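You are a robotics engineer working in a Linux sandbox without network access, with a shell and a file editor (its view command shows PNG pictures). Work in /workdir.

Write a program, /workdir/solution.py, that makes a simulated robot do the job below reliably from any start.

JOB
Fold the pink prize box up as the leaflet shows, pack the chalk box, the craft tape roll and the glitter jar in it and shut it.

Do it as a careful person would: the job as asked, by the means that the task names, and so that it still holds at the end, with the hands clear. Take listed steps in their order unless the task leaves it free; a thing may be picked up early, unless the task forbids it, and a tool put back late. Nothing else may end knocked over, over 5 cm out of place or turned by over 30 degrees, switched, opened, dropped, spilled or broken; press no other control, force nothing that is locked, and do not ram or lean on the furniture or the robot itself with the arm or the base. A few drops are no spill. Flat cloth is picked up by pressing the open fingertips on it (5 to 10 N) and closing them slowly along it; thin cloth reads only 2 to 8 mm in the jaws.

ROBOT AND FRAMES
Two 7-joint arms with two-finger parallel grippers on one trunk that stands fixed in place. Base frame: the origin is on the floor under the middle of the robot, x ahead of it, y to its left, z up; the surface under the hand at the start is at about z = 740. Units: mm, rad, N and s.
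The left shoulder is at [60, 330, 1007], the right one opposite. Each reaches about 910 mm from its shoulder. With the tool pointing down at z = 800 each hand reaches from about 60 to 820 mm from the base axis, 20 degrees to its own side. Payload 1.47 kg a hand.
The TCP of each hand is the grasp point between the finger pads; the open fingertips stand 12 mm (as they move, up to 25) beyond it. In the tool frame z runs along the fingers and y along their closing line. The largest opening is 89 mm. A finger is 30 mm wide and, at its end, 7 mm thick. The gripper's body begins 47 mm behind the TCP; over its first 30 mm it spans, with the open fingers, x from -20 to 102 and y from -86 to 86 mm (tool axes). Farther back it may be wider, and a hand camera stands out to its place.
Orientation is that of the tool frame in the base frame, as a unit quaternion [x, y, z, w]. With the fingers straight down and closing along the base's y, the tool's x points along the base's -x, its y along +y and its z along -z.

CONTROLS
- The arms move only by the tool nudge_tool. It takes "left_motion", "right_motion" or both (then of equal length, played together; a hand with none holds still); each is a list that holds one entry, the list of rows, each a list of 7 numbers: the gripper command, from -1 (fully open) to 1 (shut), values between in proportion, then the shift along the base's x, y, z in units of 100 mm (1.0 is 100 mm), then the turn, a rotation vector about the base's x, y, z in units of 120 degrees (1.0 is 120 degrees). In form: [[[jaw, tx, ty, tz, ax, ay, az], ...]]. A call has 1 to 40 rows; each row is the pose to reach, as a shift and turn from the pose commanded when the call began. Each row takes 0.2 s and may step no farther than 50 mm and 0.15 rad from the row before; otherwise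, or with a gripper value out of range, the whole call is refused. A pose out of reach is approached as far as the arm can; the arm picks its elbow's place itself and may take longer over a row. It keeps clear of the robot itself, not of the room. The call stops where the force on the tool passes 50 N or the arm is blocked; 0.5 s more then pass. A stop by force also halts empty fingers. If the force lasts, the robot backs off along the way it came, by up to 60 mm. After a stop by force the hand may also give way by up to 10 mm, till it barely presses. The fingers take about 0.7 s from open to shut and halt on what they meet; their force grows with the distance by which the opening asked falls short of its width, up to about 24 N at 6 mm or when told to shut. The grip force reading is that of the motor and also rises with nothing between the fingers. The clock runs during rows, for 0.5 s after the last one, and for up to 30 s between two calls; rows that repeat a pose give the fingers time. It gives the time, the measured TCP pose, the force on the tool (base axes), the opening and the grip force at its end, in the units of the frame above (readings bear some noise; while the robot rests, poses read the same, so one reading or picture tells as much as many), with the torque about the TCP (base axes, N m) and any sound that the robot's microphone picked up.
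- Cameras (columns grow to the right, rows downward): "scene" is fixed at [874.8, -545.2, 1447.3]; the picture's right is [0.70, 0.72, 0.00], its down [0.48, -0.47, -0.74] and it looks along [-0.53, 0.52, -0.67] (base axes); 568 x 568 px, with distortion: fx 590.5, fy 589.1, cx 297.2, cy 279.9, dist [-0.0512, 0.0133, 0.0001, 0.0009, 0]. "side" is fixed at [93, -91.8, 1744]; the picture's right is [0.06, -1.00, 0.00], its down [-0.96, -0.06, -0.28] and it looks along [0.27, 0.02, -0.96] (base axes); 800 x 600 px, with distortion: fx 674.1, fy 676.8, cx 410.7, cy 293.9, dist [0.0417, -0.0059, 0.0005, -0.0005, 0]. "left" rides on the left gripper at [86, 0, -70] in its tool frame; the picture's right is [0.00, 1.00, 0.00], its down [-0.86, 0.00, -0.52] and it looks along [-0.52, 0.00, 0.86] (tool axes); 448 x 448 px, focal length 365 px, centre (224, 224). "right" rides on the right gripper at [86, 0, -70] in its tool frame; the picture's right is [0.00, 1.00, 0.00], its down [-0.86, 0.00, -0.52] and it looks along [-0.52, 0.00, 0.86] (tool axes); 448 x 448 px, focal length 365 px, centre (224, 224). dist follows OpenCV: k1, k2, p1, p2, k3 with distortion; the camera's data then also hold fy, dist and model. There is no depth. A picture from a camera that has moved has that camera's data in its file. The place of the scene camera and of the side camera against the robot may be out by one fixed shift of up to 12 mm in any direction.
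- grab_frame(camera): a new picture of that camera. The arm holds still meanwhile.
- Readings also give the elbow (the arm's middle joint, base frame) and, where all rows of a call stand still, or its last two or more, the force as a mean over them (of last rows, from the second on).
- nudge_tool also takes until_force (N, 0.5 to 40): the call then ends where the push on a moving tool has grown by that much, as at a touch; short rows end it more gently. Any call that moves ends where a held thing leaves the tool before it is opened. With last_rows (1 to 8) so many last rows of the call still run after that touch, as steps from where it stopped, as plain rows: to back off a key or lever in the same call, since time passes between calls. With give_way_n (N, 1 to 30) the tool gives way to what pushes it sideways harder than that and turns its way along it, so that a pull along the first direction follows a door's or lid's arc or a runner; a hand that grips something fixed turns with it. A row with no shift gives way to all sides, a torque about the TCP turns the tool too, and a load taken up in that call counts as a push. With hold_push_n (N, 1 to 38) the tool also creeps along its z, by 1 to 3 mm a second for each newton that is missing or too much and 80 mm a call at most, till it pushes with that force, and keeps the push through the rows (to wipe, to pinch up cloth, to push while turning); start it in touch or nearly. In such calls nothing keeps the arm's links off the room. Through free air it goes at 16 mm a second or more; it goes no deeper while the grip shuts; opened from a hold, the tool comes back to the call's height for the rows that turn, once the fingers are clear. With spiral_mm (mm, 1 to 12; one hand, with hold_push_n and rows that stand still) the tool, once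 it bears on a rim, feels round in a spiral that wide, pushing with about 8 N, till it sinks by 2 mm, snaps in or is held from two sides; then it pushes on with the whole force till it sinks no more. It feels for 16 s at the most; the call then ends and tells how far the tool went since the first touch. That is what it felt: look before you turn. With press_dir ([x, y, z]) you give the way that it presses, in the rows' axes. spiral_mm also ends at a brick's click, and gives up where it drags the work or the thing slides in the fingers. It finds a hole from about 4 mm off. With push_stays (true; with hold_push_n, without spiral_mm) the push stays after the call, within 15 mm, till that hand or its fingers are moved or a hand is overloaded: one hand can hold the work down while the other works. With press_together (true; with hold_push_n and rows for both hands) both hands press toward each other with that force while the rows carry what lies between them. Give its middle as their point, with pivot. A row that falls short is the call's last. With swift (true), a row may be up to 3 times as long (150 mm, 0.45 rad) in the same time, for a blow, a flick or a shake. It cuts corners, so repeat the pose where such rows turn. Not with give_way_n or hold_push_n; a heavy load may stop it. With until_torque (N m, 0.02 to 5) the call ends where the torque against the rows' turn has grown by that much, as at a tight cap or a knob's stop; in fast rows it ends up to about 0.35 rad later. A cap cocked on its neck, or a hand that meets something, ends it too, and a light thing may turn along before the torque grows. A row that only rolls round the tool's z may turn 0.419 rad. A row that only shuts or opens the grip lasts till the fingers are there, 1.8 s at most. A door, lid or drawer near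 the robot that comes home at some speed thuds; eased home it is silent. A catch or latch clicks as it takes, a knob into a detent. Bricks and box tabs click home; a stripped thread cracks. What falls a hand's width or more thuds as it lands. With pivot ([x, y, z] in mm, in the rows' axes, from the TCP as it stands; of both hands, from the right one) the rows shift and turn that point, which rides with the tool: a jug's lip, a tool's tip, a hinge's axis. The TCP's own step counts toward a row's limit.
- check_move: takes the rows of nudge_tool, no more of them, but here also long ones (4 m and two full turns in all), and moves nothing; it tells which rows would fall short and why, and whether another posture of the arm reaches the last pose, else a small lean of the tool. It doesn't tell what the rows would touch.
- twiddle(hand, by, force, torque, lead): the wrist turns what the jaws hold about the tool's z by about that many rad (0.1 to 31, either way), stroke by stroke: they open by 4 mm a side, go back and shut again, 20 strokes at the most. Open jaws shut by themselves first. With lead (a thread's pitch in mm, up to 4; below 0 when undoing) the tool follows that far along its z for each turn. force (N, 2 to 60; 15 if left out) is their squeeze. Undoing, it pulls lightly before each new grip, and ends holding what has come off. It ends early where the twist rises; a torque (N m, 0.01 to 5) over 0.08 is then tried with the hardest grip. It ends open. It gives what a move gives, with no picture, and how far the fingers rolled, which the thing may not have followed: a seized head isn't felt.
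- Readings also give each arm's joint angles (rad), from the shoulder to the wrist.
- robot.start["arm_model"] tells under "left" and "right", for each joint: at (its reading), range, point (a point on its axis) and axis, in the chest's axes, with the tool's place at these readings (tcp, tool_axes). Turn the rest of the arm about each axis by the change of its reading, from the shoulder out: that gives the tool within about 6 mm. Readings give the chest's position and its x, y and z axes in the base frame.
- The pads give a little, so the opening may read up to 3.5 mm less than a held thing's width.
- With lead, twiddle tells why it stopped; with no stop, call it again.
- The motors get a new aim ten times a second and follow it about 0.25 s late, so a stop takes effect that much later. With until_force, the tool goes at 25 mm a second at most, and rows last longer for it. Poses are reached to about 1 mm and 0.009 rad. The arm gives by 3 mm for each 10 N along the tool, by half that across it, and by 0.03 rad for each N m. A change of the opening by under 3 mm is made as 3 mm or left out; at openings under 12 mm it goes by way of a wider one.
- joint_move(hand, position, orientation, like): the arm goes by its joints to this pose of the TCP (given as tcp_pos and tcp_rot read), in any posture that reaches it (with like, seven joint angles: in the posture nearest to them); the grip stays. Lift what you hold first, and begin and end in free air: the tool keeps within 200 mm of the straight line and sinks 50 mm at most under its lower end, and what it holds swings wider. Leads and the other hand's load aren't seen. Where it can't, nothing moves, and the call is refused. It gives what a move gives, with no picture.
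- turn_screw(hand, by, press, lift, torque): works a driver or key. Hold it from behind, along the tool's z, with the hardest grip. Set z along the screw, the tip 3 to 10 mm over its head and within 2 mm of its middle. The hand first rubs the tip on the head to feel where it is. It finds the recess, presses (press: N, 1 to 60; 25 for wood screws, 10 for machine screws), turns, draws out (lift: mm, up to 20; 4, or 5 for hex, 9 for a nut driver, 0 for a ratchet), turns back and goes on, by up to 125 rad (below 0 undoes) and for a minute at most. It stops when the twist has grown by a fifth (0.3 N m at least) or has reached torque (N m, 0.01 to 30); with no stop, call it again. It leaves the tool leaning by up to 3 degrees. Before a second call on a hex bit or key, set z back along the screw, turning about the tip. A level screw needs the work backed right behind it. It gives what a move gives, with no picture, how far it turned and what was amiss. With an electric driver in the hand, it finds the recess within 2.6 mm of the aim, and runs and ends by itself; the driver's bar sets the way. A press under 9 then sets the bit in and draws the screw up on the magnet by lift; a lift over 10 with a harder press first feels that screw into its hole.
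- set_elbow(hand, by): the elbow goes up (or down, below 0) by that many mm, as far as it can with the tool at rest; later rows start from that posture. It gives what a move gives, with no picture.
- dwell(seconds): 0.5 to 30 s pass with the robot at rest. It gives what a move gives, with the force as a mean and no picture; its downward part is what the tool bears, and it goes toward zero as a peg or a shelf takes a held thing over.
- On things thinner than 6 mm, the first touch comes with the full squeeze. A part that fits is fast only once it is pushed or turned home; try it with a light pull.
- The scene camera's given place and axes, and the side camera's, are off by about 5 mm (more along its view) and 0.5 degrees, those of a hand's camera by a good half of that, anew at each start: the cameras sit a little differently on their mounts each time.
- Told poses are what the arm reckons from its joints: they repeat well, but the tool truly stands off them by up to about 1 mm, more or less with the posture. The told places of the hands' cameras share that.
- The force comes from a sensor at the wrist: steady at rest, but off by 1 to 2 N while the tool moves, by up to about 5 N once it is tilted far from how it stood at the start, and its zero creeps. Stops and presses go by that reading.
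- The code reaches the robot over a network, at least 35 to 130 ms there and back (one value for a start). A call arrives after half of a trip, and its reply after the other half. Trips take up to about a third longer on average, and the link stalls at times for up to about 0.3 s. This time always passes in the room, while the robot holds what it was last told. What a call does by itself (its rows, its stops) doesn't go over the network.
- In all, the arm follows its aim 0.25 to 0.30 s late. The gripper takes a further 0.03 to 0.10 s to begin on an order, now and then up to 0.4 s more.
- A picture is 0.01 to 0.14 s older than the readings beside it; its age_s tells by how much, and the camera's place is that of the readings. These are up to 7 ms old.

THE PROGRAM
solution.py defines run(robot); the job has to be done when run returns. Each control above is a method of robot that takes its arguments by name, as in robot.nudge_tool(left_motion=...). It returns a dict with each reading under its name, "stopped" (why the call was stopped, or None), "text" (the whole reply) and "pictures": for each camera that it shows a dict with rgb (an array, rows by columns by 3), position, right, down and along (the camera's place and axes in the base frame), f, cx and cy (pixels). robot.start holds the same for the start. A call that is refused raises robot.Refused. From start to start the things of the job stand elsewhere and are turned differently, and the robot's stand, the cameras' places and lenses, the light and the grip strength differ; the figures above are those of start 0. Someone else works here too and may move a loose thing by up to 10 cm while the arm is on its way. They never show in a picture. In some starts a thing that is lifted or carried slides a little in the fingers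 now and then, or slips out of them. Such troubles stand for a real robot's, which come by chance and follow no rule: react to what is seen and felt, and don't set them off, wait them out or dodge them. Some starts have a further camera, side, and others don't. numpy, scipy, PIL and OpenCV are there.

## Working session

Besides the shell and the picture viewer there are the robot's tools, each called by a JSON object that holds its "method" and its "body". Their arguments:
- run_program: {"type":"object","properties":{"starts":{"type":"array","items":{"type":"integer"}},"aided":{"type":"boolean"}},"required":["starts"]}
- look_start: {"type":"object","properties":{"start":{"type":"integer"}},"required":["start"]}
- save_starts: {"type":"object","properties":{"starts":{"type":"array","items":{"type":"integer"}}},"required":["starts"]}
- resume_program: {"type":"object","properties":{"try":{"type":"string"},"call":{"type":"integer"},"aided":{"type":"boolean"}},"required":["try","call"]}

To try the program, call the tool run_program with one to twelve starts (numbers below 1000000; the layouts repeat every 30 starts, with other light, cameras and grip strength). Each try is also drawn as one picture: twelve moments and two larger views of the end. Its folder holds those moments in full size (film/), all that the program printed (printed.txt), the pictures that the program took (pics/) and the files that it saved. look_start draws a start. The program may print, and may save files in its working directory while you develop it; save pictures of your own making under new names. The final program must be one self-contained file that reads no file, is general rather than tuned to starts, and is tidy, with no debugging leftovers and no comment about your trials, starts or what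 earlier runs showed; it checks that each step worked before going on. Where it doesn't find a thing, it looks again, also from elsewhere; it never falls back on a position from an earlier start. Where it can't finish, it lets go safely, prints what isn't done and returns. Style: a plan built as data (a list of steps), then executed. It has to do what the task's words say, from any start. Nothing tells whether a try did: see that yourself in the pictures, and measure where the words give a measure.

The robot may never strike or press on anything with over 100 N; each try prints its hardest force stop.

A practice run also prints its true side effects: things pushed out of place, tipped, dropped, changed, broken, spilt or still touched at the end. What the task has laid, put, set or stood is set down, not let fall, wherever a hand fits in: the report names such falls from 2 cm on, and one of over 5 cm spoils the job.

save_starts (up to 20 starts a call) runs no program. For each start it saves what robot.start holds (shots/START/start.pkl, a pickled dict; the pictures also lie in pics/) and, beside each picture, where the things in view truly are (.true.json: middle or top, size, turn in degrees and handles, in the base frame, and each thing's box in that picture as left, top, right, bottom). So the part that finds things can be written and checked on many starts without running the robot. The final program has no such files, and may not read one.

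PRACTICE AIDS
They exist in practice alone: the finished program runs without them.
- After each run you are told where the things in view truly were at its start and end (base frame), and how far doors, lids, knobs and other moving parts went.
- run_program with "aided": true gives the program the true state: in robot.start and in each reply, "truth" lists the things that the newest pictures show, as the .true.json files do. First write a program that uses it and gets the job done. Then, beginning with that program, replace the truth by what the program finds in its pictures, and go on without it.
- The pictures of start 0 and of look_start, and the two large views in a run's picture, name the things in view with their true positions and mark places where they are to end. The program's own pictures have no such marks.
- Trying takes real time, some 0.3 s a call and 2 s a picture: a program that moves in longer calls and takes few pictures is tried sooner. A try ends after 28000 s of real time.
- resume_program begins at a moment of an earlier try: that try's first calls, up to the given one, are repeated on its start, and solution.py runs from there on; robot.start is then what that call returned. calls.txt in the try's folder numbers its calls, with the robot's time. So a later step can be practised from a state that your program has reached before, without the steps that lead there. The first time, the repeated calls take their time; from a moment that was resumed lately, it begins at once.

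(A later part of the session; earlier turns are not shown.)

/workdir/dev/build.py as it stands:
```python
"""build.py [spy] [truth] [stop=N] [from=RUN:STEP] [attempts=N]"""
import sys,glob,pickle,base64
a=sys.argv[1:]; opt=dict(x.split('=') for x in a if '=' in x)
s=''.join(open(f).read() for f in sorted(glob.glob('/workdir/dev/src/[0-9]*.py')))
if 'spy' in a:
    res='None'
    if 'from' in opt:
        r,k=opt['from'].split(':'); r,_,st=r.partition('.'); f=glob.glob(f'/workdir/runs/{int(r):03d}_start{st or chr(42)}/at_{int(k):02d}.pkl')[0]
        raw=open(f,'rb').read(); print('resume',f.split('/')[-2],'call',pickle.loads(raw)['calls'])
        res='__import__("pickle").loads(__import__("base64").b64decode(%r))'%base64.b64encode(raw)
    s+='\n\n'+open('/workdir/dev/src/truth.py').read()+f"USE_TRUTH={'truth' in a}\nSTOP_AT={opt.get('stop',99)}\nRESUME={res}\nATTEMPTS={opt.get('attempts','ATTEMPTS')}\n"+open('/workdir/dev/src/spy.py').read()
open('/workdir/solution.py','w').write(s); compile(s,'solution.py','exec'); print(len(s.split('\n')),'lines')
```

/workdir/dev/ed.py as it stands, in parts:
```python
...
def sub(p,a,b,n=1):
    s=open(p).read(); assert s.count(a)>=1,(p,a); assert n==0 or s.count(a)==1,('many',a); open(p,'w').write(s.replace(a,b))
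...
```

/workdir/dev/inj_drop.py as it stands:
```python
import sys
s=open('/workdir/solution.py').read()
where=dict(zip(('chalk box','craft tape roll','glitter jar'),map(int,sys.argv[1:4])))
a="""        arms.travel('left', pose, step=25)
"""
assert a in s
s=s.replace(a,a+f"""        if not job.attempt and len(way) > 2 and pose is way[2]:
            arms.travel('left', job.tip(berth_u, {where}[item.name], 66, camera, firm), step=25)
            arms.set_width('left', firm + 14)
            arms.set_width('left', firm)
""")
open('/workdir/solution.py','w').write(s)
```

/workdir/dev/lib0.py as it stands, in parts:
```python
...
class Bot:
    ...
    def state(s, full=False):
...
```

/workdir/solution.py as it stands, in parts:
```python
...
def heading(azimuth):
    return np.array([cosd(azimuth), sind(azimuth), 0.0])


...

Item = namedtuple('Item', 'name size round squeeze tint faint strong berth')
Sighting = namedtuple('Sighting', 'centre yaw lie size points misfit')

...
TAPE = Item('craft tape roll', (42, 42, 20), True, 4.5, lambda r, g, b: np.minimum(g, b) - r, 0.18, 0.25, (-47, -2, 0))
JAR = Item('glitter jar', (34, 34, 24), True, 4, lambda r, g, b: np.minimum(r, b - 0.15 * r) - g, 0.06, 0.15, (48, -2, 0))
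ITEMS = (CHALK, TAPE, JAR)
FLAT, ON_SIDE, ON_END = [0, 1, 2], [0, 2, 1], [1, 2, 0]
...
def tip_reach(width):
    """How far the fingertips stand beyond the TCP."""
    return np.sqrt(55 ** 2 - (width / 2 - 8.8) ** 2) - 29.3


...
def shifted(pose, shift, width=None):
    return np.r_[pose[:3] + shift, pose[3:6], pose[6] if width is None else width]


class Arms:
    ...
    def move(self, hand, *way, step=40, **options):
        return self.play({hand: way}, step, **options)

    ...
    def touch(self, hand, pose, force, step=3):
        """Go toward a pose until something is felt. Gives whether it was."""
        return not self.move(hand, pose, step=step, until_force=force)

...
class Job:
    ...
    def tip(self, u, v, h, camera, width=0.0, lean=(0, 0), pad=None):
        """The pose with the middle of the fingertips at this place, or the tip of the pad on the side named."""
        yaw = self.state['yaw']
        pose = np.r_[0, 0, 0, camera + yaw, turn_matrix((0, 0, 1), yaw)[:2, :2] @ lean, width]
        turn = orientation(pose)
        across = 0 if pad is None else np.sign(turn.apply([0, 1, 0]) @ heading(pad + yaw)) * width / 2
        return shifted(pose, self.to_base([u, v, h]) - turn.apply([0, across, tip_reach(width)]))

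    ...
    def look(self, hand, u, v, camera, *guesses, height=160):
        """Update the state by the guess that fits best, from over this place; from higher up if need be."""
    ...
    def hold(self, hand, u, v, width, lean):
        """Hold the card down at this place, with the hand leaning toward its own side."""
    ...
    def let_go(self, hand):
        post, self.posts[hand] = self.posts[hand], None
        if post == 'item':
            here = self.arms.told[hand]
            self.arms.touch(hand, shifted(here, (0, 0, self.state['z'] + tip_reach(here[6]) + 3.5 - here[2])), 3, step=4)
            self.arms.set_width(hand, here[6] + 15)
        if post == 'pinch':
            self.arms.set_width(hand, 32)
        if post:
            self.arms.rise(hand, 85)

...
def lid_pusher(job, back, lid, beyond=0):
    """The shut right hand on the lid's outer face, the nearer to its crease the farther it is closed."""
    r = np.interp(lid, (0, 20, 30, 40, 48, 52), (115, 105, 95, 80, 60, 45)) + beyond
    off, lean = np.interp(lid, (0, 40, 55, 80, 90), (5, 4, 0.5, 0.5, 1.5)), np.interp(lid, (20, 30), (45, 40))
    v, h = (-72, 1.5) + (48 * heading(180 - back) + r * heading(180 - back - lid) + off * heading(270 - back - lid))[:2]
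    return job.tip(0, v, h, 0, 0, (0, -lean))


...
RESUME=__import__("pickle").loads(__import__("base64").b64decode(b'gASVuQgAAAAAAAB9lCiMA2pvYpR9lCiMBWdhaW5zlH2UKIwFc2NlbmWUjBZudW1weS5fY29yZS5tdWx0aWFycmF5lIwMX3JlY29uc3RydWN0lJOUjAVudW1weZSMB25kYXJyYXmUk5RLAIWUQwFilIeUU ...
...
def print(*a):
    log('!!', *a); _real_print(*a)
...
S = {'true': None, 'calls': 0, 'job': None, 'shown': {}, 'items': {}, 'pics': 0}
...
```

```bash
cd /workdir && cat dev/src/5_fold.py
```

```text
# ---------------------------------------------------------------------------------------------------
# The steps. Each gives by how much it missed its aim; nothing or less means that it worked.

SET_SHARE = 0.6
SET_TIME = 10


def find_blank(job):
    """Find the flat blank, and learn from it how the hands' cameras truly sit."""
    arms, roughly = job.arms, {'x': 20, 'y': 20, 'yaw': 5}
    views = [job.view(camera) for camera in job.gains]
    for hand in HANDS:
        job.park(hand)
    if job.attempt:
        arms.play({hand: [job.tip(50 * job.attempt - 100, -160 * MIRROR[hand], 280, 0, OPEN)] for hand in HANDS})
    views += [job.view(hand) for hand in HANDS]
    found = refine(views, search(views, job.state, 330, np.arange(-24, 25, 6), 12), roughly, (16, 10, 6))
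    if agreement(views, found) < 0.15:
        return 1
    job.state, views = found, []
    for camera, height, lean in ((-90, 190, 0), (0, 190, 0), (0, 100, 0), (90, 150, 15)):
        arms.play({'left': [job.tip(0, 110, height, camera, OPEN, (0, lean))],
                   'right': [job.tip(0, -190, height, -camera, OPEN, (0, -lean))]})
        views += [job.view(hand) for hand in HANDS]
    job.state = search(views, job.state, 120, (-4, 0, 4), 8)
    arms.reach('left', job.tip(0, 30, 80, 90), job.tip(0, 30, 22, 90))
    if not arms.touch('left', job.tip(0, 30, -15, 90), 4):
        return 1
    job.state['z'] += (arms.measured('left') - job.tip(0, 30, CARD - 0.4, 90))[2]
    arms.travel('left', job.tip(0, 30, 160, 90, OPEN))
    views.append(job.view('left'))
    mounts = {hand: job.mounts[hand] for hand in HANDS}
    job.state = refine(views, job.state, roughly, (20, 16, 16, 12, 10, 10), mounts=mounts)
    fits = [agreement([view], refine([view], job.state, {'x': 2, 'y': 2, 'yaw': 0.5}, (5, 3))) for view in views]
    miss = max(0.45 - min(fits), 0.7 - np.mean(fits))
    if miss <= 0:
        job.mounts.update(mounts)
    return miss


def overfold(job, name, first, wanted):
    """How far to fold a crease so that it springs back to the wanted angle."""
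    if name in job.overfold and job.state[name] > 50:
        job.overfold[name] = min(first + 12, job.overfold[name] + wanted - job.state[name])
    return job.overfold.setdefault(name, first)


# A panel that lies on the board. The three stances are the right hand's opening and its outward lean: to prise
# the panel up, to get under it and to sweep it over. survey(job, flat, guess) holds the card down and looks.
Flat = namedtuple('Flat', 'name hinge length camera first second sweep aside top wanted least survey')


def survey_side(job, flat, guess):
    """The ears of a side are bent back alike when it is folded far over; the front one is hidden."""
    _, back_ear, front_ear = carried_by(flat.name)
    job.hold('left', 0, 45, 30, 25)
    job.look('right', flat.hinge[0] / 4, -125, -90, {**guess, back_ear: (-45, 5)} if flat.name in job.overfold else guess)
    job.state[front_ear] = job.state[back_ear]
    job.hold('left', 0, 45, 30, 25)


SIDES = [Flat(side_name(side), (side * 86.5, 10), 47, -90, (70, 4), (70, 8), (36, 4), -22, 151, 90, 86, survey_side)
         for side in (NEAR, FAR)]


def edge_pad(job, flat, r, h, stance, along=0):
    """The right hand with the tip of its outer pad r out from the panel's crease."""
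    outward = PANELS[flat.name].outward
    out = heading(outward)[:2]
    return job.tip(*(flat.hinge + r * out + (0, along)), h, flat.camera, stance[0], stance[1] * out, outward)


def lift_edge(job, flat, force, start, end, step):
    """Press the pad on the panel's edge and lift it by friction. Gives whether the pad stayed on it."""
    arms, inward = job.arms, -heading(PANELS[flat.name].outward + job.state['yaw'])
    arms.push('right', force, inward, [arms.told['right']] * 4)
    for low, high in ((start, (start + end) / 2), ((start + end) / 2, end)):
        arc = [shifted(arms.told['right'], flat.length * ((cosd(low) - cosd(a)) * inward + (0, 0, sind(a) - sind(low))))
               for a in np.linspace(low, high, 4)[1:]]
        arms.push('right', force, inward, arc, step=step)
        if (arms.told['right'] - arc[-1])[:3] @ inward > 14:
            return False
    return True


def prise(job, flat):
    """Bend the panel up far enough for a fingertip to get under it. Gives whether that worked."""
    arms, length = job.arms, flat.length

    def pad(r, h, stance=flat.first):
        return edge_pad(job, flat, r, h, stance)

    arms.reach('right', pad(length + 10, 80), pad(length + 9, 7))
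    arms.touch('right', pad(length + 9, -4), 3, step=2)
    level = max(-1, (arms.measured('right') - pad(length + 9, 0))[2])
    arms.move('right', pad(length + 2, level - 1))
    lifted = lift_edge(job, flat, min(21, 15 + 2 * job.attempt), 0, 42, 2)
    if lifted:
        arms.travel('right', pad(length + 14, 0.67 * length, flat.second))
    arms.rise('right', 50)
    return lifted


def fold_flat(job, flat):
    """Get a finger under the panel and hold it folded well past square, so that it springs back to square."""
    arms, name, length = job.arms, flat.name, flat.length
    inward = -heading(PANELS[name].outward + job.state['yaw'])

    def pad(r, h, stance=flat.second):
        return edge_pad(job, flat, r, h, stance, flat.aside * (stance == flat.sweep))

    def behind(a, r=length - 9):
        return pad(r * cosd(a) + 1.5 * sind(a), 1.5 + r * sind(a) - 1.5 * cosd(a), flat.sweep)

    def any_rest():
        return {name: (0, SET_SHARE * job.overfold.get(name, flat.top) + 5)}

    flat.survey(job, flat, any_rest() if job.attempt else {})
    if job.state[name] >= flat.least:
        return 0
    if job.state[name] < 10:
        if not prise(job, flat):
            return np.inf
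        flat.survey(job, flat, {name: 17.0})
    angle = job.state[name]
    if angle < 40:
        level = max(3, length * sind(angle) - 11)
        arms.reach('right', pad(length + 10, 80), pad(length + 10, level))
        arms.move('right', pad(length * cosd(angle) + 3, level))
        if not lift_edge(job, flat, 8 + job.attempt, angle, max(46, angle + 12), 3):
            arms.rise('right', 60)
            return np.inf
        here = arms.told['right']
        arms.move('right', *[shifted(here, length * (a * inward + (0, 0, b))) for a, b in ((0.21, 0.15), (0.38, 0.22))],
                  step=4)
    else:
        arms.reach('right', pad(length + 10, 80, flat.sweep), pad(length + 5, length - 26, flat.sweep))
        arms.move('right', behind(min(angle - 12, 75), length - 13), step=10)
    top = overfold(job, name, flat.top, flat.wanted)
    arms.move('right', behind(90, length - 11), *[behind(a) for a in range(105, int(top) - 4, 15)], behind(top), step=4)
    arms.insist('right', behind(top), 14)
    arms.dwell(SET_TIME)
    clear = SET_SHARE * top - 20
    arms.move('right', *[behind(a) for a in np.arange(top - 15, clear, -15)], behind(clear), step=8)
    arms.travel('right', pad((length - 9) * cosd(clear) + 6, 80, flat.sweep))
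    job.state[name] = flat.wanted
    flat.survey(job, flat, any_rest())
    job.play.update(dict.fromkeys(carried_by(name), 3))
    return flat.least - job.state[name]


def fold_ear(job, side, end, hand, post):
    """Turn the ear in between the nearly shut fingers, then push it farther with the corner of one pad."""
    arms, name = job.arms, ear_name(side, end)
    hinge = np.array([side * 86.5, end * 68.5])

    def along(a):
        return np.array([-side * sind(a), end * cosd(a)])

    def fork(a, h=22, width=6, wide=1):
        return job.tip(*(hinge + 38 * along(a) + (side * wide, 0)), h, side * end * (a - 90), width)

    def behind(a, h=13):
        corner = hinge + 42 * along(a) + 1.5 * along(a - 90)
        return job.tip(*(corner - (side * 14.5, 0)), h, 0, 30, (0, end * 12), end * 90)

    other = HANDS[hand == 'left']
    if job.posts[hand]:
        job.hold(other, *post)
        job.let_go(hand)
    job.hold(other, *post)
    job.look(hand, side * 55, end * 60, -side * end * 90, {name: (-45, 110)} if job.attempt else {})
    if job.state[name] < 86:
        start = max(0, job.state[name])
        wide = 12 if start < 20 else 0
        arms.reach(hand, fork(start, 90, 64, wide), fork(start, 22, 64, wide))
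        arms.move(hand, fork(start, 22, 30, wide / 3), *[fork(start)] * 3)
        arms.move(hand, *[fork(a) for a in np.linspace(start, 90, 14)], step=20)
        top = overfold(job, name, 150, 90)
        arms.move(hand, job.tip(side * 40, end * 72, 18, 0, 30, (0, end * 6), end * 90),
                  *[behind(a) for a in np.linspace(95, top, 7)], step=8)
        arms.dwell(SET_TIME)
        arms.move(hand, *[behind(a) for a in np.linspace(top, 78, 5)[1:]], step=12)
        arms.travel(hand, behind(78, 90))
        job.state[name] = 90
        job.look(hand, side * 45, end * 50, 0, {name: (-30, 120)})
    return 86 - job.state[name]


def side_grip(job, side, h=24, width=0, pitch=0):
    """The right hand astride a side wall, with the tray pitched up about its back crease."""
    v = 44 - (h - 24) * 0.47
    return job.tip(side * 86.5, -72 + v * cosd(pitch) - h * sind(pitch), v * sind(pitch) + h * cosd(pitch),
                   -90, width, (0, -25 - pitch))


def pinch_side(job, side):
    job.arms.reach('right', side_grip(job, side, 100, 36), side_grip(job, side, 24, 36))
    job.arms.move('right', side_grip(job, side, 24, 12), *[side_grip(job, side)] * 3)
    job.posts['right'] = 'pinch'
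    job.state[side_name(side)] = 90


def raise_front(job):
    """Tip the tray so that the front lifts off the board, get a finger under it and stand it up."""
    arms = job.arms

    def fork(v, h, lean, width):
        return job.tip(0, v, h, 0, width, (0, lean))

    def arc(a, width=8, r=72):
        return fork(72 + r * cosd(a), 1.5 + r * sind(a), 90 - a, width)

    job.let_go('left')
    job.let_go('right')
    job.look('left', 0, 75, 0, {'front': (0, 95)} if job.attempt else {})
    if job.state['front'] < 35:
        arms.reach('left', fork(200, 150, 45, 50))
        pinch_side(job, FAR)
        job.let_go('right')
        pinch_side(job, NEAR)
        arms.move('right', *[side_grip(job, NEAR, pitch=a) for a in (3, 6, 9, 12, 14)])
        arms.reach('left', fork(187, 103, 45, 50))
        arms.move('left', fork(137, 53, 45, 50), step=15)
        shares = np.linspace(0, 1, 7)[1:]
        arms.play({'left': [fork(137 - 14 * k, 53, 45, 50 - 42 * k) for k in shares],
                   'right': [side_grip(job, NEAR, pitch=14 * (1 - k)) for k in shares]})
        arms.move('left', *[arc(a) for a in range(50, 91, 5)], fork(66, 73, -4, 8))
        arms.dwell(8)
        arms.move('left', *[arc(a) for a in range(90, 54, -5)], arc(55, 30), arc(55, 30))
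        arms.travel('left', arc(55, 30, 130))
        job.state['front'] = 50
        job.look('left', 0, 75, 0, {'front': (0, 95)})
        job.play.update(front=3, rim=3, inner=3)
    return 35 - job.state['front']


def look_at_front(job):
    """Unless the tabs hold them, the front wall, the rim and the inner wall all spring back."""
    curls = ((55, 2), (57, 22), (57, 42)) if job.curled else ((0, 0), (25, 4))
    loose = [{'front': (20, 60), 'rim': rim, 'inner': inner} for rim, inner in curls]
    job.look('left', 0, 60, 0, *loose, {'front': (85, 92), 'rim': 80, 'inner': 100})


def on_inner_wall(front, roll, r):
    """The place (v, h) on the inner wall's face, r from its crease, with the rim and it turned by roll."""
    return (np.array([72, 1.5]) + 48 * heading(front)[:2] + 6 * heading(front + roll / 2)[:2]
            + r * heading(front + roll)[:2] + 1.5 * heading(front + roll - 90)[:2])


def inner_pad(job, v, h, lean, width=0):
    """The left hand with the tip of its inner pad at this place over the middle of the front."""
    return job.tip(0, v, h, 0, width, (0, lean), -90)


def level_inner_wall(job):
    """Stand the front wall up and bend the inner wall level, ending with the left hand astride both."""
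    arms, first = job.arms, max(15, job.state['front'] - 18)
    v, h = on_inner_wall(first, 0, 30)
    arms.reach('left', inner_pad(job, v + 25, h + 50, 40), inner_pad(job, v + 6, h + 4, 40))
    stages = ((50, 5, 40), (65, 25, 30), (80, 40, 15), (91, 55, 8), (91, 75, 8), (91, 90, 8))
    arms.move('left', *[inner_pad(job, *(on_inner_wall(front, roll, 30) + (3, 0)), lean)
                        for front, roll, lean in stages if front > first], step=6)
    job.curled = True
    v, h = on_inner_wall(91, 90, 28)
    arms.move('left', inner_pad(job, v - 3, h, 0), inner_pad(job, v - 3, h, 0, 45), step=6)


def straddle_curled_wall(job):
    """Stand the front wall up from outside when the inner wall is bent already, and reach over both."""
    def behind(a, width=OPEN):
        return job.tip(0, 74 + 48 * cosd(a), max(10, 48 * sind(a) - 9), 0, width, (0, 50), 90)

    front = min(50, job.state['front'])
    outside = shifted(behind(front), 10 * heading(90 + job.state['yaw']))
    job.arms.reach('left', shifted(outside, (0, 0, 80)), outside)
    job.arms.move('left', *[behind(a) for a in np.linspace(front, 89, 8)], behind(89, 66), behind(89, 46), step=5)


def lower_inner_wall(job):
    """Square the front wall, then push the inner wall down past the ears. Gives whether it cleared their tops."""
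    arms = job.arms
    for outside in (74.5, 73, 76):
        for roll, lean, gap in ((90, 16, 8), (90, 16, 0), (110, 8, 0), (125, 6, 0)):
            v, h = on_inner_wall(91, roll, 28)
            arms.move('left', inner_pad(job, v, h, lean, outside + gap - v), step=5)
        if arms.force('left') < 13 and arms.width('left') < 40:
            return True
    arms.set_width('left', 60)
    arms.rise('left', 60)
    return False


def squeeze_inner_wall(job):
    """Bring the inner wall's foot to the front wall. Its tabs scrape the floor, so it is pinched very low."""
    arms = job.arms

    def astride(inside, h, outside=75):
        return job.tip(0, (inside + outside) / 2, h, 0, outside - inside)

    arms.move('left', astride(43, 32), astride(44, 11), step=4)
    for h in (5, 2.5, 7, 1):
        arms.move('left', astride(47, h + 1), astride(52, h), astride(57, h), astride(62, h), astride(62, h),
                  *[job.tip(0, 68.5, h, 0)] * 4, step=3)
        together = arms.width('left') < 13
        arms.move('left', *[astride(46, h + 3, 76)] * 3)
        if together:
            break
    arms.travel('left', job.tip(0, 66, 25, 0, 30), job.tip(0, 69, 80, 0, 30))


def roll_inner_wall(job):
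    """Push the inner wall over the ears, squeeze it to the front wall and press the tabs home."""
    arms = job.arms
    if job.attempt:
        look_at_front(job)
    if job.posts['right'] != 'pinch':
        pinch_side(job, NEAR)
    if job.state['front'] < 80:
        (straddle_curled_wall if job.curled else level_inner_wall)(job)
        if not lower_inner_wall(job):
            return np.inf
    else:
        arms.reach('left', job.tip(0, 59, 70, 0, 32))
    squeeze_inner_wall(job)
    look_at_front(job)
    if job.state['front'] < 80:
        return np.inf
    arms.reach('left', job.tip(0, 68, 80, 0), job.tip(0, 68, 62, 0))
    if arms.touch('left', job.tip(0, 68, 42, 0), 5, step=2):
        arms.push('left', 13, DOWNWARD)
        arms.push('left', 20 + 5 * job.attempt, DOWNWARD)
    arms.rise('left', 40)
    job.state.update(front=89.5, rim=93, inner=87)
    job.state.update(dict.fromkeys([*map(side_name, (NEAR, FAR)), ear_name(NEAR, FRONT), ear_name(FAR, FRONT)], 90))
    job.play = {ear_name(side, BACK): 2 for side in (NEAR, FAR)}
    return 0 if 'click' in arms.heard else 1
```

```bash
cd /workdir && cat dev/src/6_lid.py
```

```text
def front_grip(job, h=22, width=0, pitch=0, shift=(0, 0)):
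    """The left hand astride the front wall, with the tray pitched up about its front edge."""
    return job.tip(shift[0], shift[1] + 73.5 - 4.5 * cosd(pitch) + h * sind(pitch), 4.5 * sind(pitch) + h * cosd(pitch),
                   0, width, (0, pitch))


def pinch_front(job):
    job.arms.reach('left', front_grip(job, 100, 36), front_grip(job, 22, 36))
    job.arms.move('left', front_grip(job, 22, 16), *[front_grip(job)] * 3)
    job.posts['left'] = 'pinch'


UPRIGHT = {'floor': 0, 'back': (0, 70)}
ROCKED = {'back': 0, 'floor': (15, 60)}
SHUT_OR_NOT = ({'flap': 85, 'lid': (60, 100), 'back': (85, 90)}, {'back': (20, 90), 'lid': (0, 90), 'flap': (25, 85)})


def look_at_lid(job, *guesses):
    job.look('left', 0, 0, 90, *guesses, height=210)


def draw_tray_in(job):
    """Slide the tray toward the left arm, as far as the items allow, so that both hands reach its lid."""
    job.let_go('right')
    job.park('right')
    across = float(np.clip(450 - job.state['x'], -25, 25))
    along = max(0.0, -90 - job.state['y'])
    if along > 15:
        job.arms.travel('left', job.tip(0, 190, 170, -90, OPEN))
        job.view('left')
    for sighting in job.sightings.values():
        u, v, _ = job.to_box(sighting.points).T
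        if (abs(u - across / 2) < 110).any() and v.min() > 0:
            along = max(0.0, min(along, v.min() - 105))
    job.look('left', 0, 50, 0)
    pinch_front(job)
    job.arms.move('left', front_grip(job, 22.5, shift=(across, along)), step=15)
    job.state['x'], job.state['y'], _ = job.to_base([across, along, 0])
    job.let_go('left')
    job.look('left', 0, 50, 0)
    return 0


def raise_back(job):
    """Tip the tray so that the lid lifts off the board, get a finger under its flap and stand it up."""
    arms = job.arms

    def under(a, r):
        return job.tip(0, -72 - r * cosd(a) - 1.5 * sind(a), 1.5 + r * sind(a) - 1.5 * cosd(a), 0, 50, (0, -45), -90)

    if job.attempt:
        look_at_lid(job, UPRIGHT)
    if job.state['back'] < 25:
        arms.reach('right', under(25, 280))
        pinch_front(job)
        arms.move('left', *[front_grip(job, pitch=a) for a in (3, 6, 9, 12)])
        arms.reach('right', under(12, 270), under(3, 238))
        arms.move('right', under(3, 200), step=20)
        shares = np.linspace(0, 1, 5)[1:]
        arms.play({'left': [front_grip(job, pitch=12 * (1 - k)) for k in shares],
                   'right': [under(3 + 10 * k, 196) for k in shares]})
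        arms.move('right', *[under(a, 192) for a in range(20, 101, 10)], step=15)
        arms.dwell(SET_TIME)
        arms.move('right', *[under(a, 192) for a in (85, 75, 65, 55, 45, 35, 28)], step=30)
        arms.travel('right', under(28, 280))
        job.let_go('left')
        job.state['back'] = 40
        look_at_lid(job, UPRIGHT)
        job.play.update(back=3, lid=2)
    return 25 - job.state['back']


def lay_lid_down(job):
    """Rock the box over onto its lid and hold the lid down, so that its wings and flap lie on the board."""
    arms = job.arms
    if job.posts['left'] == 'lid':
        return

    def on_lid(a):
        return job.tip(0, -72 - 88 * cosd(a) + 7 * sind(a), 7 + 88 * sind(a), 90, 0, (0, 20))

    job.park('right')
    if job.attempt:
        look_at_lid(job, UPRIGHT, ROCKED)
    if job.state['floor'] < 15:
        arms.reach('left', job.tip(0, 40, 130, 90, 0, (0, 20)), on_lid(85))
        arms.move('left', *[on_lid(a) for a in range(70, 9, -10)], step=12)
        job.state.update(floor=job.state['back'], back=0.0, lid=0.0)
    else:
        arms.reach('left', job.tip(0, -130, 190, 90, 0, (0, 20)), job.tip(0, -160, 25, 90, 0, (0, 20)))
    job.bear_on('left', job.tip(0, -160, -6, 90, 0, (0, 20)), 28)
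    job.posts['left'] = 'lid'
    job.play = {**{name: spread for name, spread in job.play.items() if name not in ('back', 'lid')}, 'floor': 3}


def survey_lid(job, flat, guess):
    lay_lid_down(job)
    job.look('right', 0.6 * flat.hinge[0], -255, -90, guess, height=150)


# The flap is left short of square: its spring against the front wall is what keeps the lid shut.
WINGS = [Flat(wing_name(side), (side * 81.5, -208), 39, -90, (44, 6), (30, 10), (24, 10), 0, 155, 93, 89, survey_lid)
         for side in (NEAR, FAR)]
FLAP = Flat('flap', (0, -252.5), 38, 0, (44, 6), (30, 10), (24, 25), 0, 108, 64, 55, survey_lid)


def set_tray_down(job):
    """Rock the box back onto its floor by its rim."""
    arms = job.arms

    def on_rim(a):
        return job.tip(0, -72 + 153 * cosd(a + 19.3), 4 + 153 * sind(a + 19.3), 90)

    job.park('right')
    if job.posts['left'] == 'lid':
        job.posts['left'] = None
        arms.rise('left', 30)
        arms.travel('left', job.tip(0, -150, 190, 90, 0, (0, 20)))
    look_at_lid(job, UPRIGHT, ROCKED)
    rock = job.state['floor']
    if rock > 5:
        arms.reach('left', shifted(on_rim(rock + 6), (0, 0, 30)), on_rim(rock + 4))
        arms.move('left', *[on_rim(a) for a in np.linspace(rock, 0, 7)], step=10)
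        arms.dwell(2)
        arms.travel('left', job.tip(0, 80, 100, 90))
        look_at_lid(job, UPRIGHT, ROCKED)
    job.play.pop('floor', None)
    job.play.update(back=3, lid=2)
    return job.state['floor'] - 5


def lid_pusher(job, back, lid, beyond=0):
    """The shut right hand on the lid's outer face, the nearer to its crease the farther it is closed."""
    r = np.interp(lid, (0, 20, 30, 40, 48, 52), (115, 105, 95, 80, 60, 45)) + beyond
    off, lean = np.interp(lid, (0, 40, 55, 80, 90), (5, 4, 0.5, 0.5, 1.5)), np.interp(lid, (20, 30), (45, 40))
    v, h = (-72, 1.5) + (48 * heading(180 - back) + r * heading(180 - back - lid) + off * heading(270 - back - lid))[:2]
    return job.tip(0, v, h, 0, 0, (0, -lean))


def swing_lid_over(job):
    """Stand the back wall up and bend the lid until its wings are in, while the left hand holds the tray."""
    arms = job.arms
    first, lid = max(8, job.state['back'] - 16), max(0.0, job.state['lid'])

    def on_rim(h):
        return job.tip(0, 76, h, 90, 40, (0, 25))

    arms.reach('left', on_rim(100), on_rim(62))
    job.bear_on('left', on_rim(40), 14)
    job.posts['left'] = 'rim'
    arms.reach('right', lid_pusher(job, first, 0, 100), lid_pusher(job, first, lid))
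    arms.move('right', *[lid_pusher(job, a, lid) for a in np.linspace(first, 90, 8)], step=20)
    arms.move('right', *[lid_pusher(job, 90, a) for a in (10, 20, 30, 40, 48) if a > lid], lid_pusher(job, 90, 52), step=10)
    job.posts['left'] = None
    arms.rise('left', 14)
    arms.reach('left', job.tip(0, 150, 90, 90, 40, (0, 25)), job.tip(0, 130, 130, 0, 50, (0, 45)))
    arms.move('right', lid_pusher(job, 90, 56), lid_pusher(job, 90, 60), step=5)


def tuck_flap(job):
    """The left hand bends the flap in while the right lowers the lid; farther in if it lands on the rim."""
    arms = job.arms

    def on_flap(lid, flap):
        r, lean = np.interp(lid, (73, 81), (29, 14)), np.interp(lid, (63, 73, 81), (45, 35, 23))
        v, h = (-72, 49.5) + (133 * heading(90 - lid) + r * heading(90 - lid - flap) + 1.5 * heading(180 - lid - flap))[:2]
        return job.tip(0, v, h, 0, 50, (0, lean), 90)

    angles = np.linspace(60, 81, 11)
    arms.reach('left', on_flap(60, 20), on_flap(60, 40), step=15)
    arms.move('left', *[on_flap(60, a) for a in range(55, 100, 10)], step=5)
    for flap in (110, 116, 122):
        ways = {'left': [on_flap(a, flap) for a in angles], 'right': [lid_pusher(job, 90, a) for a in angles]}
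        arms.move('left', ways['left'][0], step=5)
        arms.play(ways)
        if arms.force('right') < 14 or flap == 122:
            break
        arms.play({hand: way[::-1] for hand, way in ways.items()})
    away = turn_matrix((0, 0, 1), job.state['yaw'])
    arms.travel('left', *[shifted(arms.told['left'], away @ shift) for shift in ((0, 8, 6), (0, 60, 70))], step=8)


def shut_lid(job):
    arms = job.arms
    look_at_lid(job, UPRIGHT, *(SHUT_OR_NOT if job.attempt else ()))
    if job.state['back'] + job.state['lid'] < 165:
        swing_lid_over(job)
        tuck_flap(job)
    else:
        arms.reach('right', job.tip(0, -60, 120, 0, 0, (0, -40)), lid_pusher(job, 90, 65))
    arms.move('right', lid_pusher(job, 90, 85), lid_pusher(job, 90, 89.5 + job.attempt), step=3)
    arms.dwell(SET_TIME)
    arms.rise('right', 80)
    job.park('right')
    arms.dwell(5)
    job.state.update(back=88, lid=50, flap=55)
    job.look('left', 0, 70, 90, *SHUT_OR_NOT, height=170)
    return 172 - job.state['back'] - job.state['lid']
```

```bash
cd /workdir && cp -r dev/src dev/src_050 && awk 'length>120 {print FILENAME":"FNR": "length}' dev/src/[0-9]*.py; cat dev/ed.py; cat > dev/unused.py <<'EOF'
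import ast,re,sys,collections
s=open('/workdir/solution.py').read(); t=ast.parse(s)
words=collections.Counter(re.findall(r'[A-Za-z_][A-Za-z_0-9]*',s))
for n in ast.walk(t):
    if isinstance(n,(ast.FunctionDef,ast.ClassDef)):
        if words[n.name]<2: print('unused def',n.name)
    if isinstance(n,ast.FunctionDef):
        loads={x.id for x in ast.walk(n) if isinstance(x,ast.Name) and isinstance(x.ctx,ast.Load)}
        stores={x.id for x in ast.walk(n) if isinstance(x,ast.Name) and isinstance(x.ctx,ast.Store)}
        args={a.arg for a in n.args.args}
        for k in (stores|args)-loads-{'_','self'}: print(n.name,'unused local',k)
for n in t.body:
    if isinstance(n,ast.Assign):
        for x in ast.walk(n):
            if isinstance(x,ast.Name) and isinstance(x.ctx,ast.Store) and words[x.id]<2: print('unused const',x.id)
EOF
python3 dev/build.py && python3 dev/unused.py
```

```text
dev/src/2_vision.py:224: 122
dev/src/4_job.py:88: 121
dev/src/5_fold.py:57: 122
dev/src/6_lid.py:153: 124
dev/src/6_lid.py:166: 123
V='/workdir/dev/src/2_vision.py'; J='/workdir/dev/src/4_job.py'; L='/workdir/dev/src/6_lid.py'; P='/workdir/dev/src/7_pack.py'; F='/workdir/dev/src/5_fold.py'
M='/workdir/dev/src/1_model.py'; A='/workdir/dev/src/3_arms.py'; PL='/workdir/dev/src/8_plan.py'; S='/workdir/dev/src/spy.py'
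def sub(p,a,b,n=1):
    s=open(p).read(); assert s.count(a)>=1,(p,a); assert n==0 or s.count(a)==1,('many',a); open(p,'w').write(s.replace(a,b))
def cut(p,start,end,new):
    """replace from start up to (not including) end"""
    s=open(p).read(); a=s.index(start); b=s.index(end,a+1) if end else len(s); open(p,'w').write(s[:a]+new+s[b:])
1470 lines
unused def run
```

```bash
cd /workdir && ls runs | tail -8; cat dev/src/spy.py | head -120; sed -n 1,60p dev/mock.py
```

```text
044_start59
044_start63
045_start36
046_start36
047_start36
048_start36
049_start38
050_start38


# ======================= dev spy =======================
import pickle, inspect, time as _time, traceback
_log = open('log.txt', 'w')
_real_print = print
def log(*a):
    _log.write(' '.join(str(x) for x in a) + '\n'); _log.flush()
def print(*a):
    log('!!', *a); _real_print(*a)
_STD = ('stops so far', 't:', 'left_', 'right_', 'chest', 'left joints', 'right joints')
S = {'true': None, 'calls': 0, 'job': None, 'shown': {}, 'items': {}, 'pics': 0}
def _f(v, k=0): return '(' + ','.join(f'{x:.{k}f}' for x in v) + ')'
def _take(res):
    tr = res.get('truth')
    if tr:
        S['true'] = true_state(tr, S['true'])
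        S['fresh'] = [TRUE_NAMES[n] for n in [t['name'].replace('pink prize box ', '') for t in tr] if n in TRUE_NAMES]
        for t in tr:
            if t['name'] in [i.name for i in ITEMS]: S['items'][t['name']] = t
def _changes():
    T = S['true']
    if not T or 'x' not in T: return ''
    o = {SHORT[n]: f'{T[n] + 0.01:.0f}'.replace('-0', '0') for n in SHORT}
    o['~'] = '%.0f,%.0f,%.1f' % (T['x'], T['y'], round(T['yaw'] * 2) / 2)
    for n, t in S['items'].items(): o[n[:2]] = '%d,%d,%d,t%d' % (*t['centre'], t['tilt'])
    out = ' '.join(f'{k}={v}' for k, v in o.items() if v != S['shown'].get(k, '0'))
    S['shown'].update(o)
    return out
class Spy:
    def __init__(s, robot):
        s.r = robot; s.start = robot.start; s.Refused = robot.Refused; _take(robot.start)
    def __getattr__(s, name):
        def call(**kw):
            res = getattr(s.r, name)(**kw)
            S['calls'] += 1; _take(res); job = S['job']
            if name == 'grab_frame':
                S['pic'] = res['pictures'][kw['camera']]
                return res
            fr = [f for f in inspect.stack()[1:9] if f.function not in ('play', 'move', 'travel', 'reach', 'call', '<dictcomp>', '<listcomp>')]
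            where = ' '.join(f'{f.function[:9]}:{f.lineno}' for f in fr[:2][::-1] if f.function not in ('carry_out', 'run', 'act'))
            extra = [l[:(50 if 'held thing' in l else 260)] for l in res['text'].split('\n') if not l.startswith(_STD) and 'as much as was asked' not in l]
            hs = [h for h in HANDS if h + '_motion' in kw or kw.get('hand') == h]
            parts = []
            for h in hs:
                R = Rotation.from_quat(res[h + '_tcp_rot']); w = res[h + '_gripper_width']
                tip = job.to_box(np.array(res[h + '_tcp_pos']) + R.apply([0, 0, tip_reach(w)]))
                g = res[h + '_grip_force']
                parts.append(f"{h[0]}{_f(tip, 1)} F{_f(res[h + '_contact_force'])} w{w:.0f}" + (f' g{g:.0f}' if g > 3 else '') + (f" el{res[h + '_elbow'][2]:.0f}" if res[h + '_elbow'][2] < 1180 else ''))
            log(f"#{S['calls']} {where}", *parts, '|', _changes(), *extra)
            return res
        return call
_view, _look = Job.view, Job.look
def _spy_view(job, camera):
    v = _view(job, camera)
    S['pics'] += 1
    n = f"v_{S['calls']:03d}_{camera}"
    pickle.dump({'pic': S['pic'], 'res': {k: x for k, x in job.arms.reading.items() if k not in ('pictures', 'arm_model')}, 'true': S['true'], 'items': dict(S['items']), 'state': dict(job.state), 'play': dict(job.play), 'gains': job.gains[camera], 'mount': job.mounts[camera], 'ranges': S.get('ranges')}, open(n + '.pkl', 'wb'))
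    S['view'] = v
    return v
def _report(job, ranges):
    T, st = S['true'], job.state
    if T and 'x' in T:
        log(f"   look#{S['calls']} err{_f([st[k] - T[k] for k in ('x', 'y', 'yaw')], 1)} a{agreement([S['view']], st):.2f}", *[f'{SHORT[n]}={st[n]:.0f}/{T[n]:.0f}' for n in SHORT if n in (ranges or {}) or (abs(st[n] - T[n]) > 2.5 and n in S['fresh'])])
    else:
        log(f"   look#{S['calls']} at{_f([st[k] for k in ('x', 'y', 'yaw')], 1)} a{agreement([S['view']], st):.2f}", *[f'{SHORT[n]}={st[n]:.0f}' for n in SHORT if n in (ranges or {})])
def _spy_look(job, hand, u, v, camera, *guesses, height=160):
    S['ranges'] = guesses
    ranges = {k: x for g in guesses for k, x in g.items() if isinstance(x, tuple)}
    try:
        _look(job, hand, u, v, camera, *guesses, height=height)
    except Trouble:
        log('   look failed')
        if not (USE_TRUTH and S['true']): raise
    finally:
        S['ranges'] = None
        _report(job, ranges)
    if USE_TRUTH and S['true']:
        job.state.update({k: x for k, x in S['true'].items() if k in ('x', 'y', 'yaw', 'floor') or k in S['fresh']})
Job.view, Job.look = _spy_view, _spy_look
_init = Job.__init__
def _spy_init(job, robot):
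    _init(job, robot); S['job'] = job
    if RESUME:
        for k, x in RESUME['job'].items(): setattr(job, k, x)
        job.sightings = {i: (lambda s: Sighting(*s) if len(s) > 3 else Sighting(s[0], s[1], FLAT, np.array(i.size), s[0] + np.array([heading(a) * i.size[0] / 2 for a in range(0, 360, 30)]), s[2]))(RESUME['seen'][i.name]) for i in ITEMS if i.name in RESUME['seen']}
        job.arms.told = RESUME['told']; S['calls'] = RESUME['calls']; S['true'] = RESUME['true']
        del PLAN[:RESUME['step']]
Job.__init__ = _spy_init
_ALL = list(PLAN)
def _wrap(step):
    def act(job, *a):
        if job.attempt == 0:
            d = {'job': {k: getattr(job, k) for k in ('gains', 'mounts', 'state', 'play', 'posts', 'overfold')}, 'seen': {i.name: tuple(s) for i, s in job.sightings.items()}, 'told': job.arms.told, 'calls': S['calls'], 'true': S['true'], 'step': _ALL.index(step)}
            pickle.dump(d, open(f'at_{_ALL.index(step):02d}.pkl', 'wb'))
            if _ALL.index(step) >= STOP_AT: raise SystemExit
        log(f"== {_ALL.index(step)} {step.words} try {job.attempt} call {S['calls']} t={job.arms.reading['t']:.0f}")
        m = step.action(job, *a)
        if _ALL.index(step) == 0:
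            _report(job, None); log('   z', round(job.state['z'], 1), *[_f(job.mounts[h], 2) for h in HANDS])
        log(f'   -> miss {m:.1f}')
        return m
    return step._replace(action=act)
PLAN[:] = [_wrap(s) for s in PLAN]
find_blank = PLAN[0].action
_run = run
def run(robot):
    try: _run(Spy(robot))
    except SystemExit: pass
    except Exception:
        log(traceback.format_exc()); raise
    log('END', _changes(), S['calls'], 'calls', S['pics'], 'pics')
"""mock.py [layouts] : kinematic dry run of the whole plan (min-norm IK), reports margins"""
import sys,glob,pickle,inspect,json,os
import numpy as np
from kin import AM,CH,links,seg
src=''.join(open(f).read() for f in sorted(glob.glob('/workdir/dev/src/[0-9]*.py')))
exec(compile(src,'sol','exec'))
os.chdir('/workdir'); from lay import things
PT={h:np.array(AM[h]['point']) for h in HANDS}; AX={h:np.array(AM[h]['axis'])/np.linalg.norm(AM[h]['axis'],axis=1)[:,None] for h in HANDS}
LIM=np.array(AM['left']['range']); I3=np.eye(3)
def fk(h,q):
    m=AM[h]; T=I3; s=np.zeros(3); pts=np.empty((7,3)); axs=np.empty((7,3)); d=q-m['at']; sn,cs=np.sin(d),1-np.cos(d)
    for k in range(7):
        p=T@PT[h][k]+s; x,y,z=a=T@AX[h][k]; pts[k]=p; axs[k]=a
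        K=np.array([[0,-z,y],[z,0,-x],[-y,x,0]]); Q=I3+sn[k]*K+cs[k]*K@K; T=Q@T; s=Q@(s-p)+p
    return pts+CH,axs,T@m['tcp']+s+CH,T@np.array(m['tool_axes']).T
def ik(h,q,pos,M1,its=3):
    for _ in range(its):
        p,a,t,M=fk(h,q); E=M1@M.T; e=np.r_[(pos-t)/1000,0.5*np.array([E[2,1]-E[1,2],E[0,2]-E[2,0],E[1,0]-E[0,1]])]
        if abs(e).max()<3e-4: break
        Jm=np.vstack([np.cross(a,t-p).T/1000,a.T]); dq=Jm.T@np.linalg.solve(Jm@Jm.T+1e-5*np.eye(6),e); q=q+dq*min(1,0.3/abs(dq).max())
    return q,np.linalg.norm(e[:3])*1000
def where():
    fr=[f for f in inspect.stack(0)[2:14] if f.filename=='sol' and f.function not in ('play','move','travel','reach','<dictcomp>','carry_out','run','push','rise','set_width','swing','straighten')]
    return '/'.join(f'{f.function[:10]}:{f.lineno}' for f in fr[::-1][:2])
class Mock:
    class Refused(Exception): pass
    def __init__(s,n):
        s.start=pickle.load(open(f'/workdir/shots/{n}/start.pkl','rb')); s.q={h:np.array(s.start[h+'_joint angles']) for h in HANDS}
        s.cmd={h:(np.array(s.start[h+'_tcp_pos']),Rotation.from_quat(s.start[h+'_tcp_rot'])) for h in HANDS}; s.w=dict.fromkeys(HANDS,89.); s.t=0; s.bad={}; s.jm=[]; s.trace=[]; s.mx={}
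    def flag(s,kind,val,info=''):
        k=(STEP[0],kind)
        if k not in s.bad or val<s.bad[k][0]: s.bad[k]=(val,where(),info)
    def check(s,hs,gap=True):
        for h in hs:
            m=np.minimum(s.q[h]-LIM[:,0],LIM[:,1]-s.q[h])
            if m.min()<(0 if m.argmin()==3 else 0.12): s.flag(f'{h[0]}J{m.argmin()+1}',round(m.min(),2))
            d=np.linalg.norm(fk(h,s.q[h])[0][4]-[*SHOULDERS[h],1007])
            if d<130: s.flag(f'{h[0]}near',round(d))
            if s.q[h][3]<0.45: s.flag(f'{h[0]}stretch',round(s.q[h][3],2))
            s.mx[h]=np.maximum(s.mx.get(h,0),abs(s.q[h]))
        if gap:
            L,Rr=links('left',s.q['left']),links('right',s.q['right'])
            g=min((seg(*x,*y),k+'-'+j) for k,x in L.items() for j,y in Rr.items() if k not in('up','elb') and j not in ('up','elb') and (k,j)!=('hand','hand'))
            if g[0]<135: s.flag('gap',round(g[0]),g[1])
    def reply(s,text=''):
        r={'stopped':None,'text':text+'\nheard: click','t':s.t}
        for h in HANDS:
            r.update({h+'_tcp_pos':s.cmd[h][0],h+'_tcp_rot':s.cmd[h][1].as_quat(),h+'_contact_force':np.zeros(3),h+'_gripper_width':s.w[h],h+'_grip_force':10,h+'_joint angles':s.q[h],h+'_elbow':fk(h,s.q[h])[0][3]})
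        return r
    def nudge_tool(s,**kw):
        ms={h:kw[h+'_motion'][0] for h in HANDS if h+'_motion' in kw}; base=dict(s.cmd); n=len(next(iter(ms.values())))
        for k in range(n):
            for h,rows in ms.items():
                r=np.array(rows[k]); pos=base[h][0]+100*r[1:4]; rot=Rotation.from_rotvec(r[4:]*120,degrees=True)*base[h][1]
                assert np.linalg.norm(pos-s.cmd[h][0])<=50.01 and (rot*s.cmd[h][1].inv()).magnitude()<=0.1501,where()
                s.cmd[h]=(pos,rot); s.w[h]=(1-r[0])/2*89; s.q[h],e=ik(h,s.q[h],pos,rot.as_matrix(),6)
                if e>2: s.flag(h[0]+'short',-round(e))
            s.check(ms,k%4==3 or k==n-1)
        s.t+=0.2*n+0.5; s.trace.append((STEP[0],where(),*[s.q[h].round(2) for h in HANDS])); return s.reply()
    def joint_move(s,hand,position,orientation,like):
```

```bash
cd /workdir/dev && python3 - <<'EOF'
from ed import *
sub(V,"""JAR = Item('glitter jar', (34, 34, 24), True, 4, lambda r, g, b: np.minimum(r, b - 0.15 * r) - g, 0.06, 0.15, (48, -2, 0))""",
"""JAR = Item('glitter jar', (34, 34, 24), True, 4, lambda r, g, b: np.minimum(r, b - 0.15 * r) - g, 0.06, 0.15,
           (48, -2, 0))""")
sub(V,"""Item = namedtuple('Item', 'name size round squeeze tint faint strong berth')
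""","""# tint measures the item's colour: a patch reaches as far as it is faint and must be strong somewhere.
# berth is the item's place in the box, with the azimuth of the camera that sets it down.
Item = namedtuple('Item', 'name size round squeeze tint faint strong berth')
""")
sub(J,"""            self.arms.touch(hand, shifted(here, (0, 0, self.state['z'] + tip_reach(here[6]) + 3.5 - here[2])), 3, step=4)
""","""            lowest = self.state['z'] + tip_reach(here[6]) + 3.5
            self.arms.touch(hand, shifted(here, (0, 0, lowest - here[2])), 3, step=4)
""")
sub(F,"""    job.hold('left', 0, 45, 30, 25)
    job.look('right', flat.hinge[0] / 4, -125, -90, {**guess, back_ear: (-45, 5)} if flat.name in job.overfold else guess)
""","""    if flat.name in job.overfold:
        guess = {**guess, back_ear: (-45, 5)}
    job.hold('left', 0, 45, 30, 25)
    job.look('right', flat.hinge[0] / 4, -125, -90, guess)
""")
sub(L,"""    arms.move('right', *[lid_pusher(job, 90, a) for a in (10, 20, 30, 40, 48) if a > lid], lid_pusher(job, 90, 52), step=10)
""","""    stages = [a for a in (10, 20, 30, 40, 48) if a > lid]
    arms.move('right', *[lid_pusher(job, 90, a) for a in (*stages, 52)], step=10)
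""")
sub(L,"""        v, h = (-72, 49.5) + (133 * heading(90 - lid) + r * heading(90 - lid - flap) + 1.5 * heading(180 - lid - flap))[:2]
        return job.tip(0, v, h, 0, 50, (0, lean), 90)
""","""        offset = 133 * heading(90 - lid) + r * heading(90 - lid - flap) + 1.5 * heading(180 - lid - flap)
        return job.tip(0, *(offset[:2] + (-72, 49.5)), 0, 50, (0, lean), 90)
""")
EOF
cd /workdir && awk 'length>120 {print FILENAME":"FNR": "length}' dev/src/[0-9]*.py; python3 dev/build.py spy attempts=4 from=41.38:15; python3 dev/inj_drop.py 70 70 70; grep -n "ch=" runs/049_start38/log.txt | head -20; grep -n "ch=" runs/050_start38/log.txt | head; diff <(sed -n '/^def pack/,/^# ---/p' runs/049_start38/solution.py 2>/dev/null) <(sed -n '/^def pack/,/^# ---/p' solution.py) | head -60; ls runs/049_start38 | head -30
```

```text
resume 041_start38 call 309
1632 lines
2:#310 pack:1355 park:726 r(56.2,-356.1,218.9) F(1,-0,-1) w50 | B=41 bF=87 bN=87 SF=89 SN=90 wF=91 wN=92 F=89 flap=60 T=86 I=93 fF=90 fN=90 ~=442,-89,1.0 ch=481,73,758,t0 cr=250,30,758,t0 gl=555,126,760,t0
8:#317 pack:1370 set_width:586 l(40.1,160.7,0.9) F(0,0,-0) w36 g19 | ch=482,74,758,t0
9:#318 pack:1385 l(40.0,159.9,34.5) F(0,0,-0) w36 g20 | ch=482,73,792,t0
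10:#319 pack:1385 l(-0.0,125.7,33.8) F(-0,0,-0) w36 g19 | ch=443,38,791,t0
11:#320 pack:1385 l(-0.1,124.8,66.2) F(0,0,-0) w36 g19 | ch=443,38,824,t0
12:#321 pack:1387 l(-0.2,69.6,66.5) F(0,0,-0) w36 g19 | ch=444,-17,824,t0
13:#322 pack:1388 set_width:586 l(-0.4,69.8,67.4) F(0,0,0) w47 | ch=444,1,779,t90
2:#310 pack:1372 park:726 r(56.4,-355.9,218.8) F(1,-0,-1) w50 | B=41 bF=87 bN=87 SF=89 SN=90 wF=91 wN=92 F=89 flap=60 T=86 I=93 fF=90 fN=90 ~=442,-89,1.0 ch=481,73,758,t0 cr=250,30,758,t0 gl=555,126,760,t0
8:#317 pack:1390 set_width:586 l(39.9,160.3,0.8) F(0,0,-0) w36 g19 | ch=482,73,758,t1
9:#318 pack:1405 l(39.8,160.4,33.9) F(0,0,-0) w36 g19 | ch=482,73,792,t1
10:#319 pack:1405 l(0.4,125.3,34.1) F(0,0,-0) w36 g19 | ch=443,37,792,t1
11:#320 pack:1405 l(-0.2,125.2,66.3) F(0,0,-0) w36 g19 | ch=442,37,824,t1
12:#321 pack:1407 l(0.6,69.5,66.6) F(0,0,-0) w36 g19 | ch=444,-19,824,t1
13:#322 pack:1408 set_width:586 l(-0.6,69.9,67.7) F(0,0,-0) w47 | ch=441,50,758,t180
24:#334 pack:1386 l(-1.2,139.4,35.3) F(-0,0,0) w53 | ch=474,134,758,t180
39:#349 pack:1390 set_width:586 l(33.5,221.0,0.5) F(0,0,-0) w36 g19 | ch=475,134,758,t180
40:#350 pack:1405 l(33.3,221.9,34.2) F(0,0,-1) w36 g19 | ch=474,134,792,t180
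5a6,8
>     if sighting.size[2] > HEADROOM:
>         lay_flat(job, sighting)
>         sighting = seek(job, item)
10c13
<     inside = abs(u) < 86 and abs(v) < 70
---
>     inside = in_tray(job, sighting)
20c23
<         firm = item.height - 3  # It may have fallen on its side.
---
>         firm = min(item.size) - 3  # It may have fallen on its side.
24,25c27,28
<     berth_u, berth_v, lie = item.berth
<     camera = lie + (90 if grasp.width > item.width else 0)
---
>     berth_u, berth_v, azimuth = item.berth
>     camera = azimuth + (90 if grasp.width > sighting.size[1] else 0)
35c38
<             arms.travel('left', job.tip(berth_u, {'chalk box': 70, 'craft tape roll': 120, 'glitter jar': 30}[item.name], 66, camera, firm), step=25)
---
>             arms.travel('left', job.tip(berth_u, {'chalk box': 70, 'craft tape roll': 70, 'glitter jar': 70}[item.name], 66, camera, firm), step=25)
43,44c46
<     sighting = look_at_item(job, item, berth_u, berth_v, camera, 120)
<     return off_berth(job, item, sighting) if sighting else np.inf
---
>     return off_berth(job, item, look_at_item(job, item, berth_u, berth_v, camera, 120))
at_15.pkl
calls.txt
film
film.png
log.txt
pics
printed.txt
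solution.py
v_312_left.pkl
v_314_left.pkl
v_327_left.pkl
v_329_left.pkl
v_331_left.pkl
v_333_left.pkl
v_335_left.pkl
v_337_left.pkl
v_339_left.pkl
v_341_left.pkl
v_343_left.pkl
v_345_left.pkl
v_347_left.pkl
v_353_left.pkl
v_355_right.pkl
v_358_left.pkl
v_360_left.pkl
v_362_left.pkl
v_364_left.pkl
v_366_left.pkl
v_368_left.pkl
v_370_left.pkl
```

```bash
cd /workdir && sed -n 12,18p runs/049_start38/log.txt; sed -n 1,3p runs/049_start38/calls.txt; grep -n "^ *32[2-6]" runs/049_start38/calls.txt | cut -c1-150; python3 dev/build.py spy attempts=4 from=41.38:15; python3 - <<'EOF'
s=open('/workdir/solution.py').read()
a="job.arms.told = RESUME['told']; S['calls'] = RESUME['calls']"
assert a in s
s=s.replace(a,"S['calls'] = 325")
open('/workdir/solution.py','w').write(s)
EOF
```

```text
#321 pack:1387 l(-0.2,69.6,66.5) F(0,0,-0) w36 g19 | ch=444,-17,824,t0
#322 pack:1388 set_width:586 l(-0.4,69.8,67.4) F(0,0,0) w47 | ch=444,1,779,t90
#323 pack:1389 set_width:586 l(-0.4,69.8,65.9) F(0,0,0) w33 | 
#324 pack:1392 rise:583 l(-0.0,70.8,126.0) F(0,0,-0) w33 | 
   -> miss inf
== 15 pack the chalk box try 1 call 324 t=667
#325 pack:1355 park:726 r(55.9,-356.0,219.9) F(0,-0,-1) w50 | 
1 0.1 s grab_frame
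2 0.2 s grab_frame
3 0.3 s grab_frame
322:322 664.6 s nudge_tool
323:323 666.1 s nudge_tool
324:324 667.1 s nudge_tool
325:325 668.1 s nudge_tool
326:326 673.4 s nudge_tool
resume 041_start38 call 309
1632 lines
```

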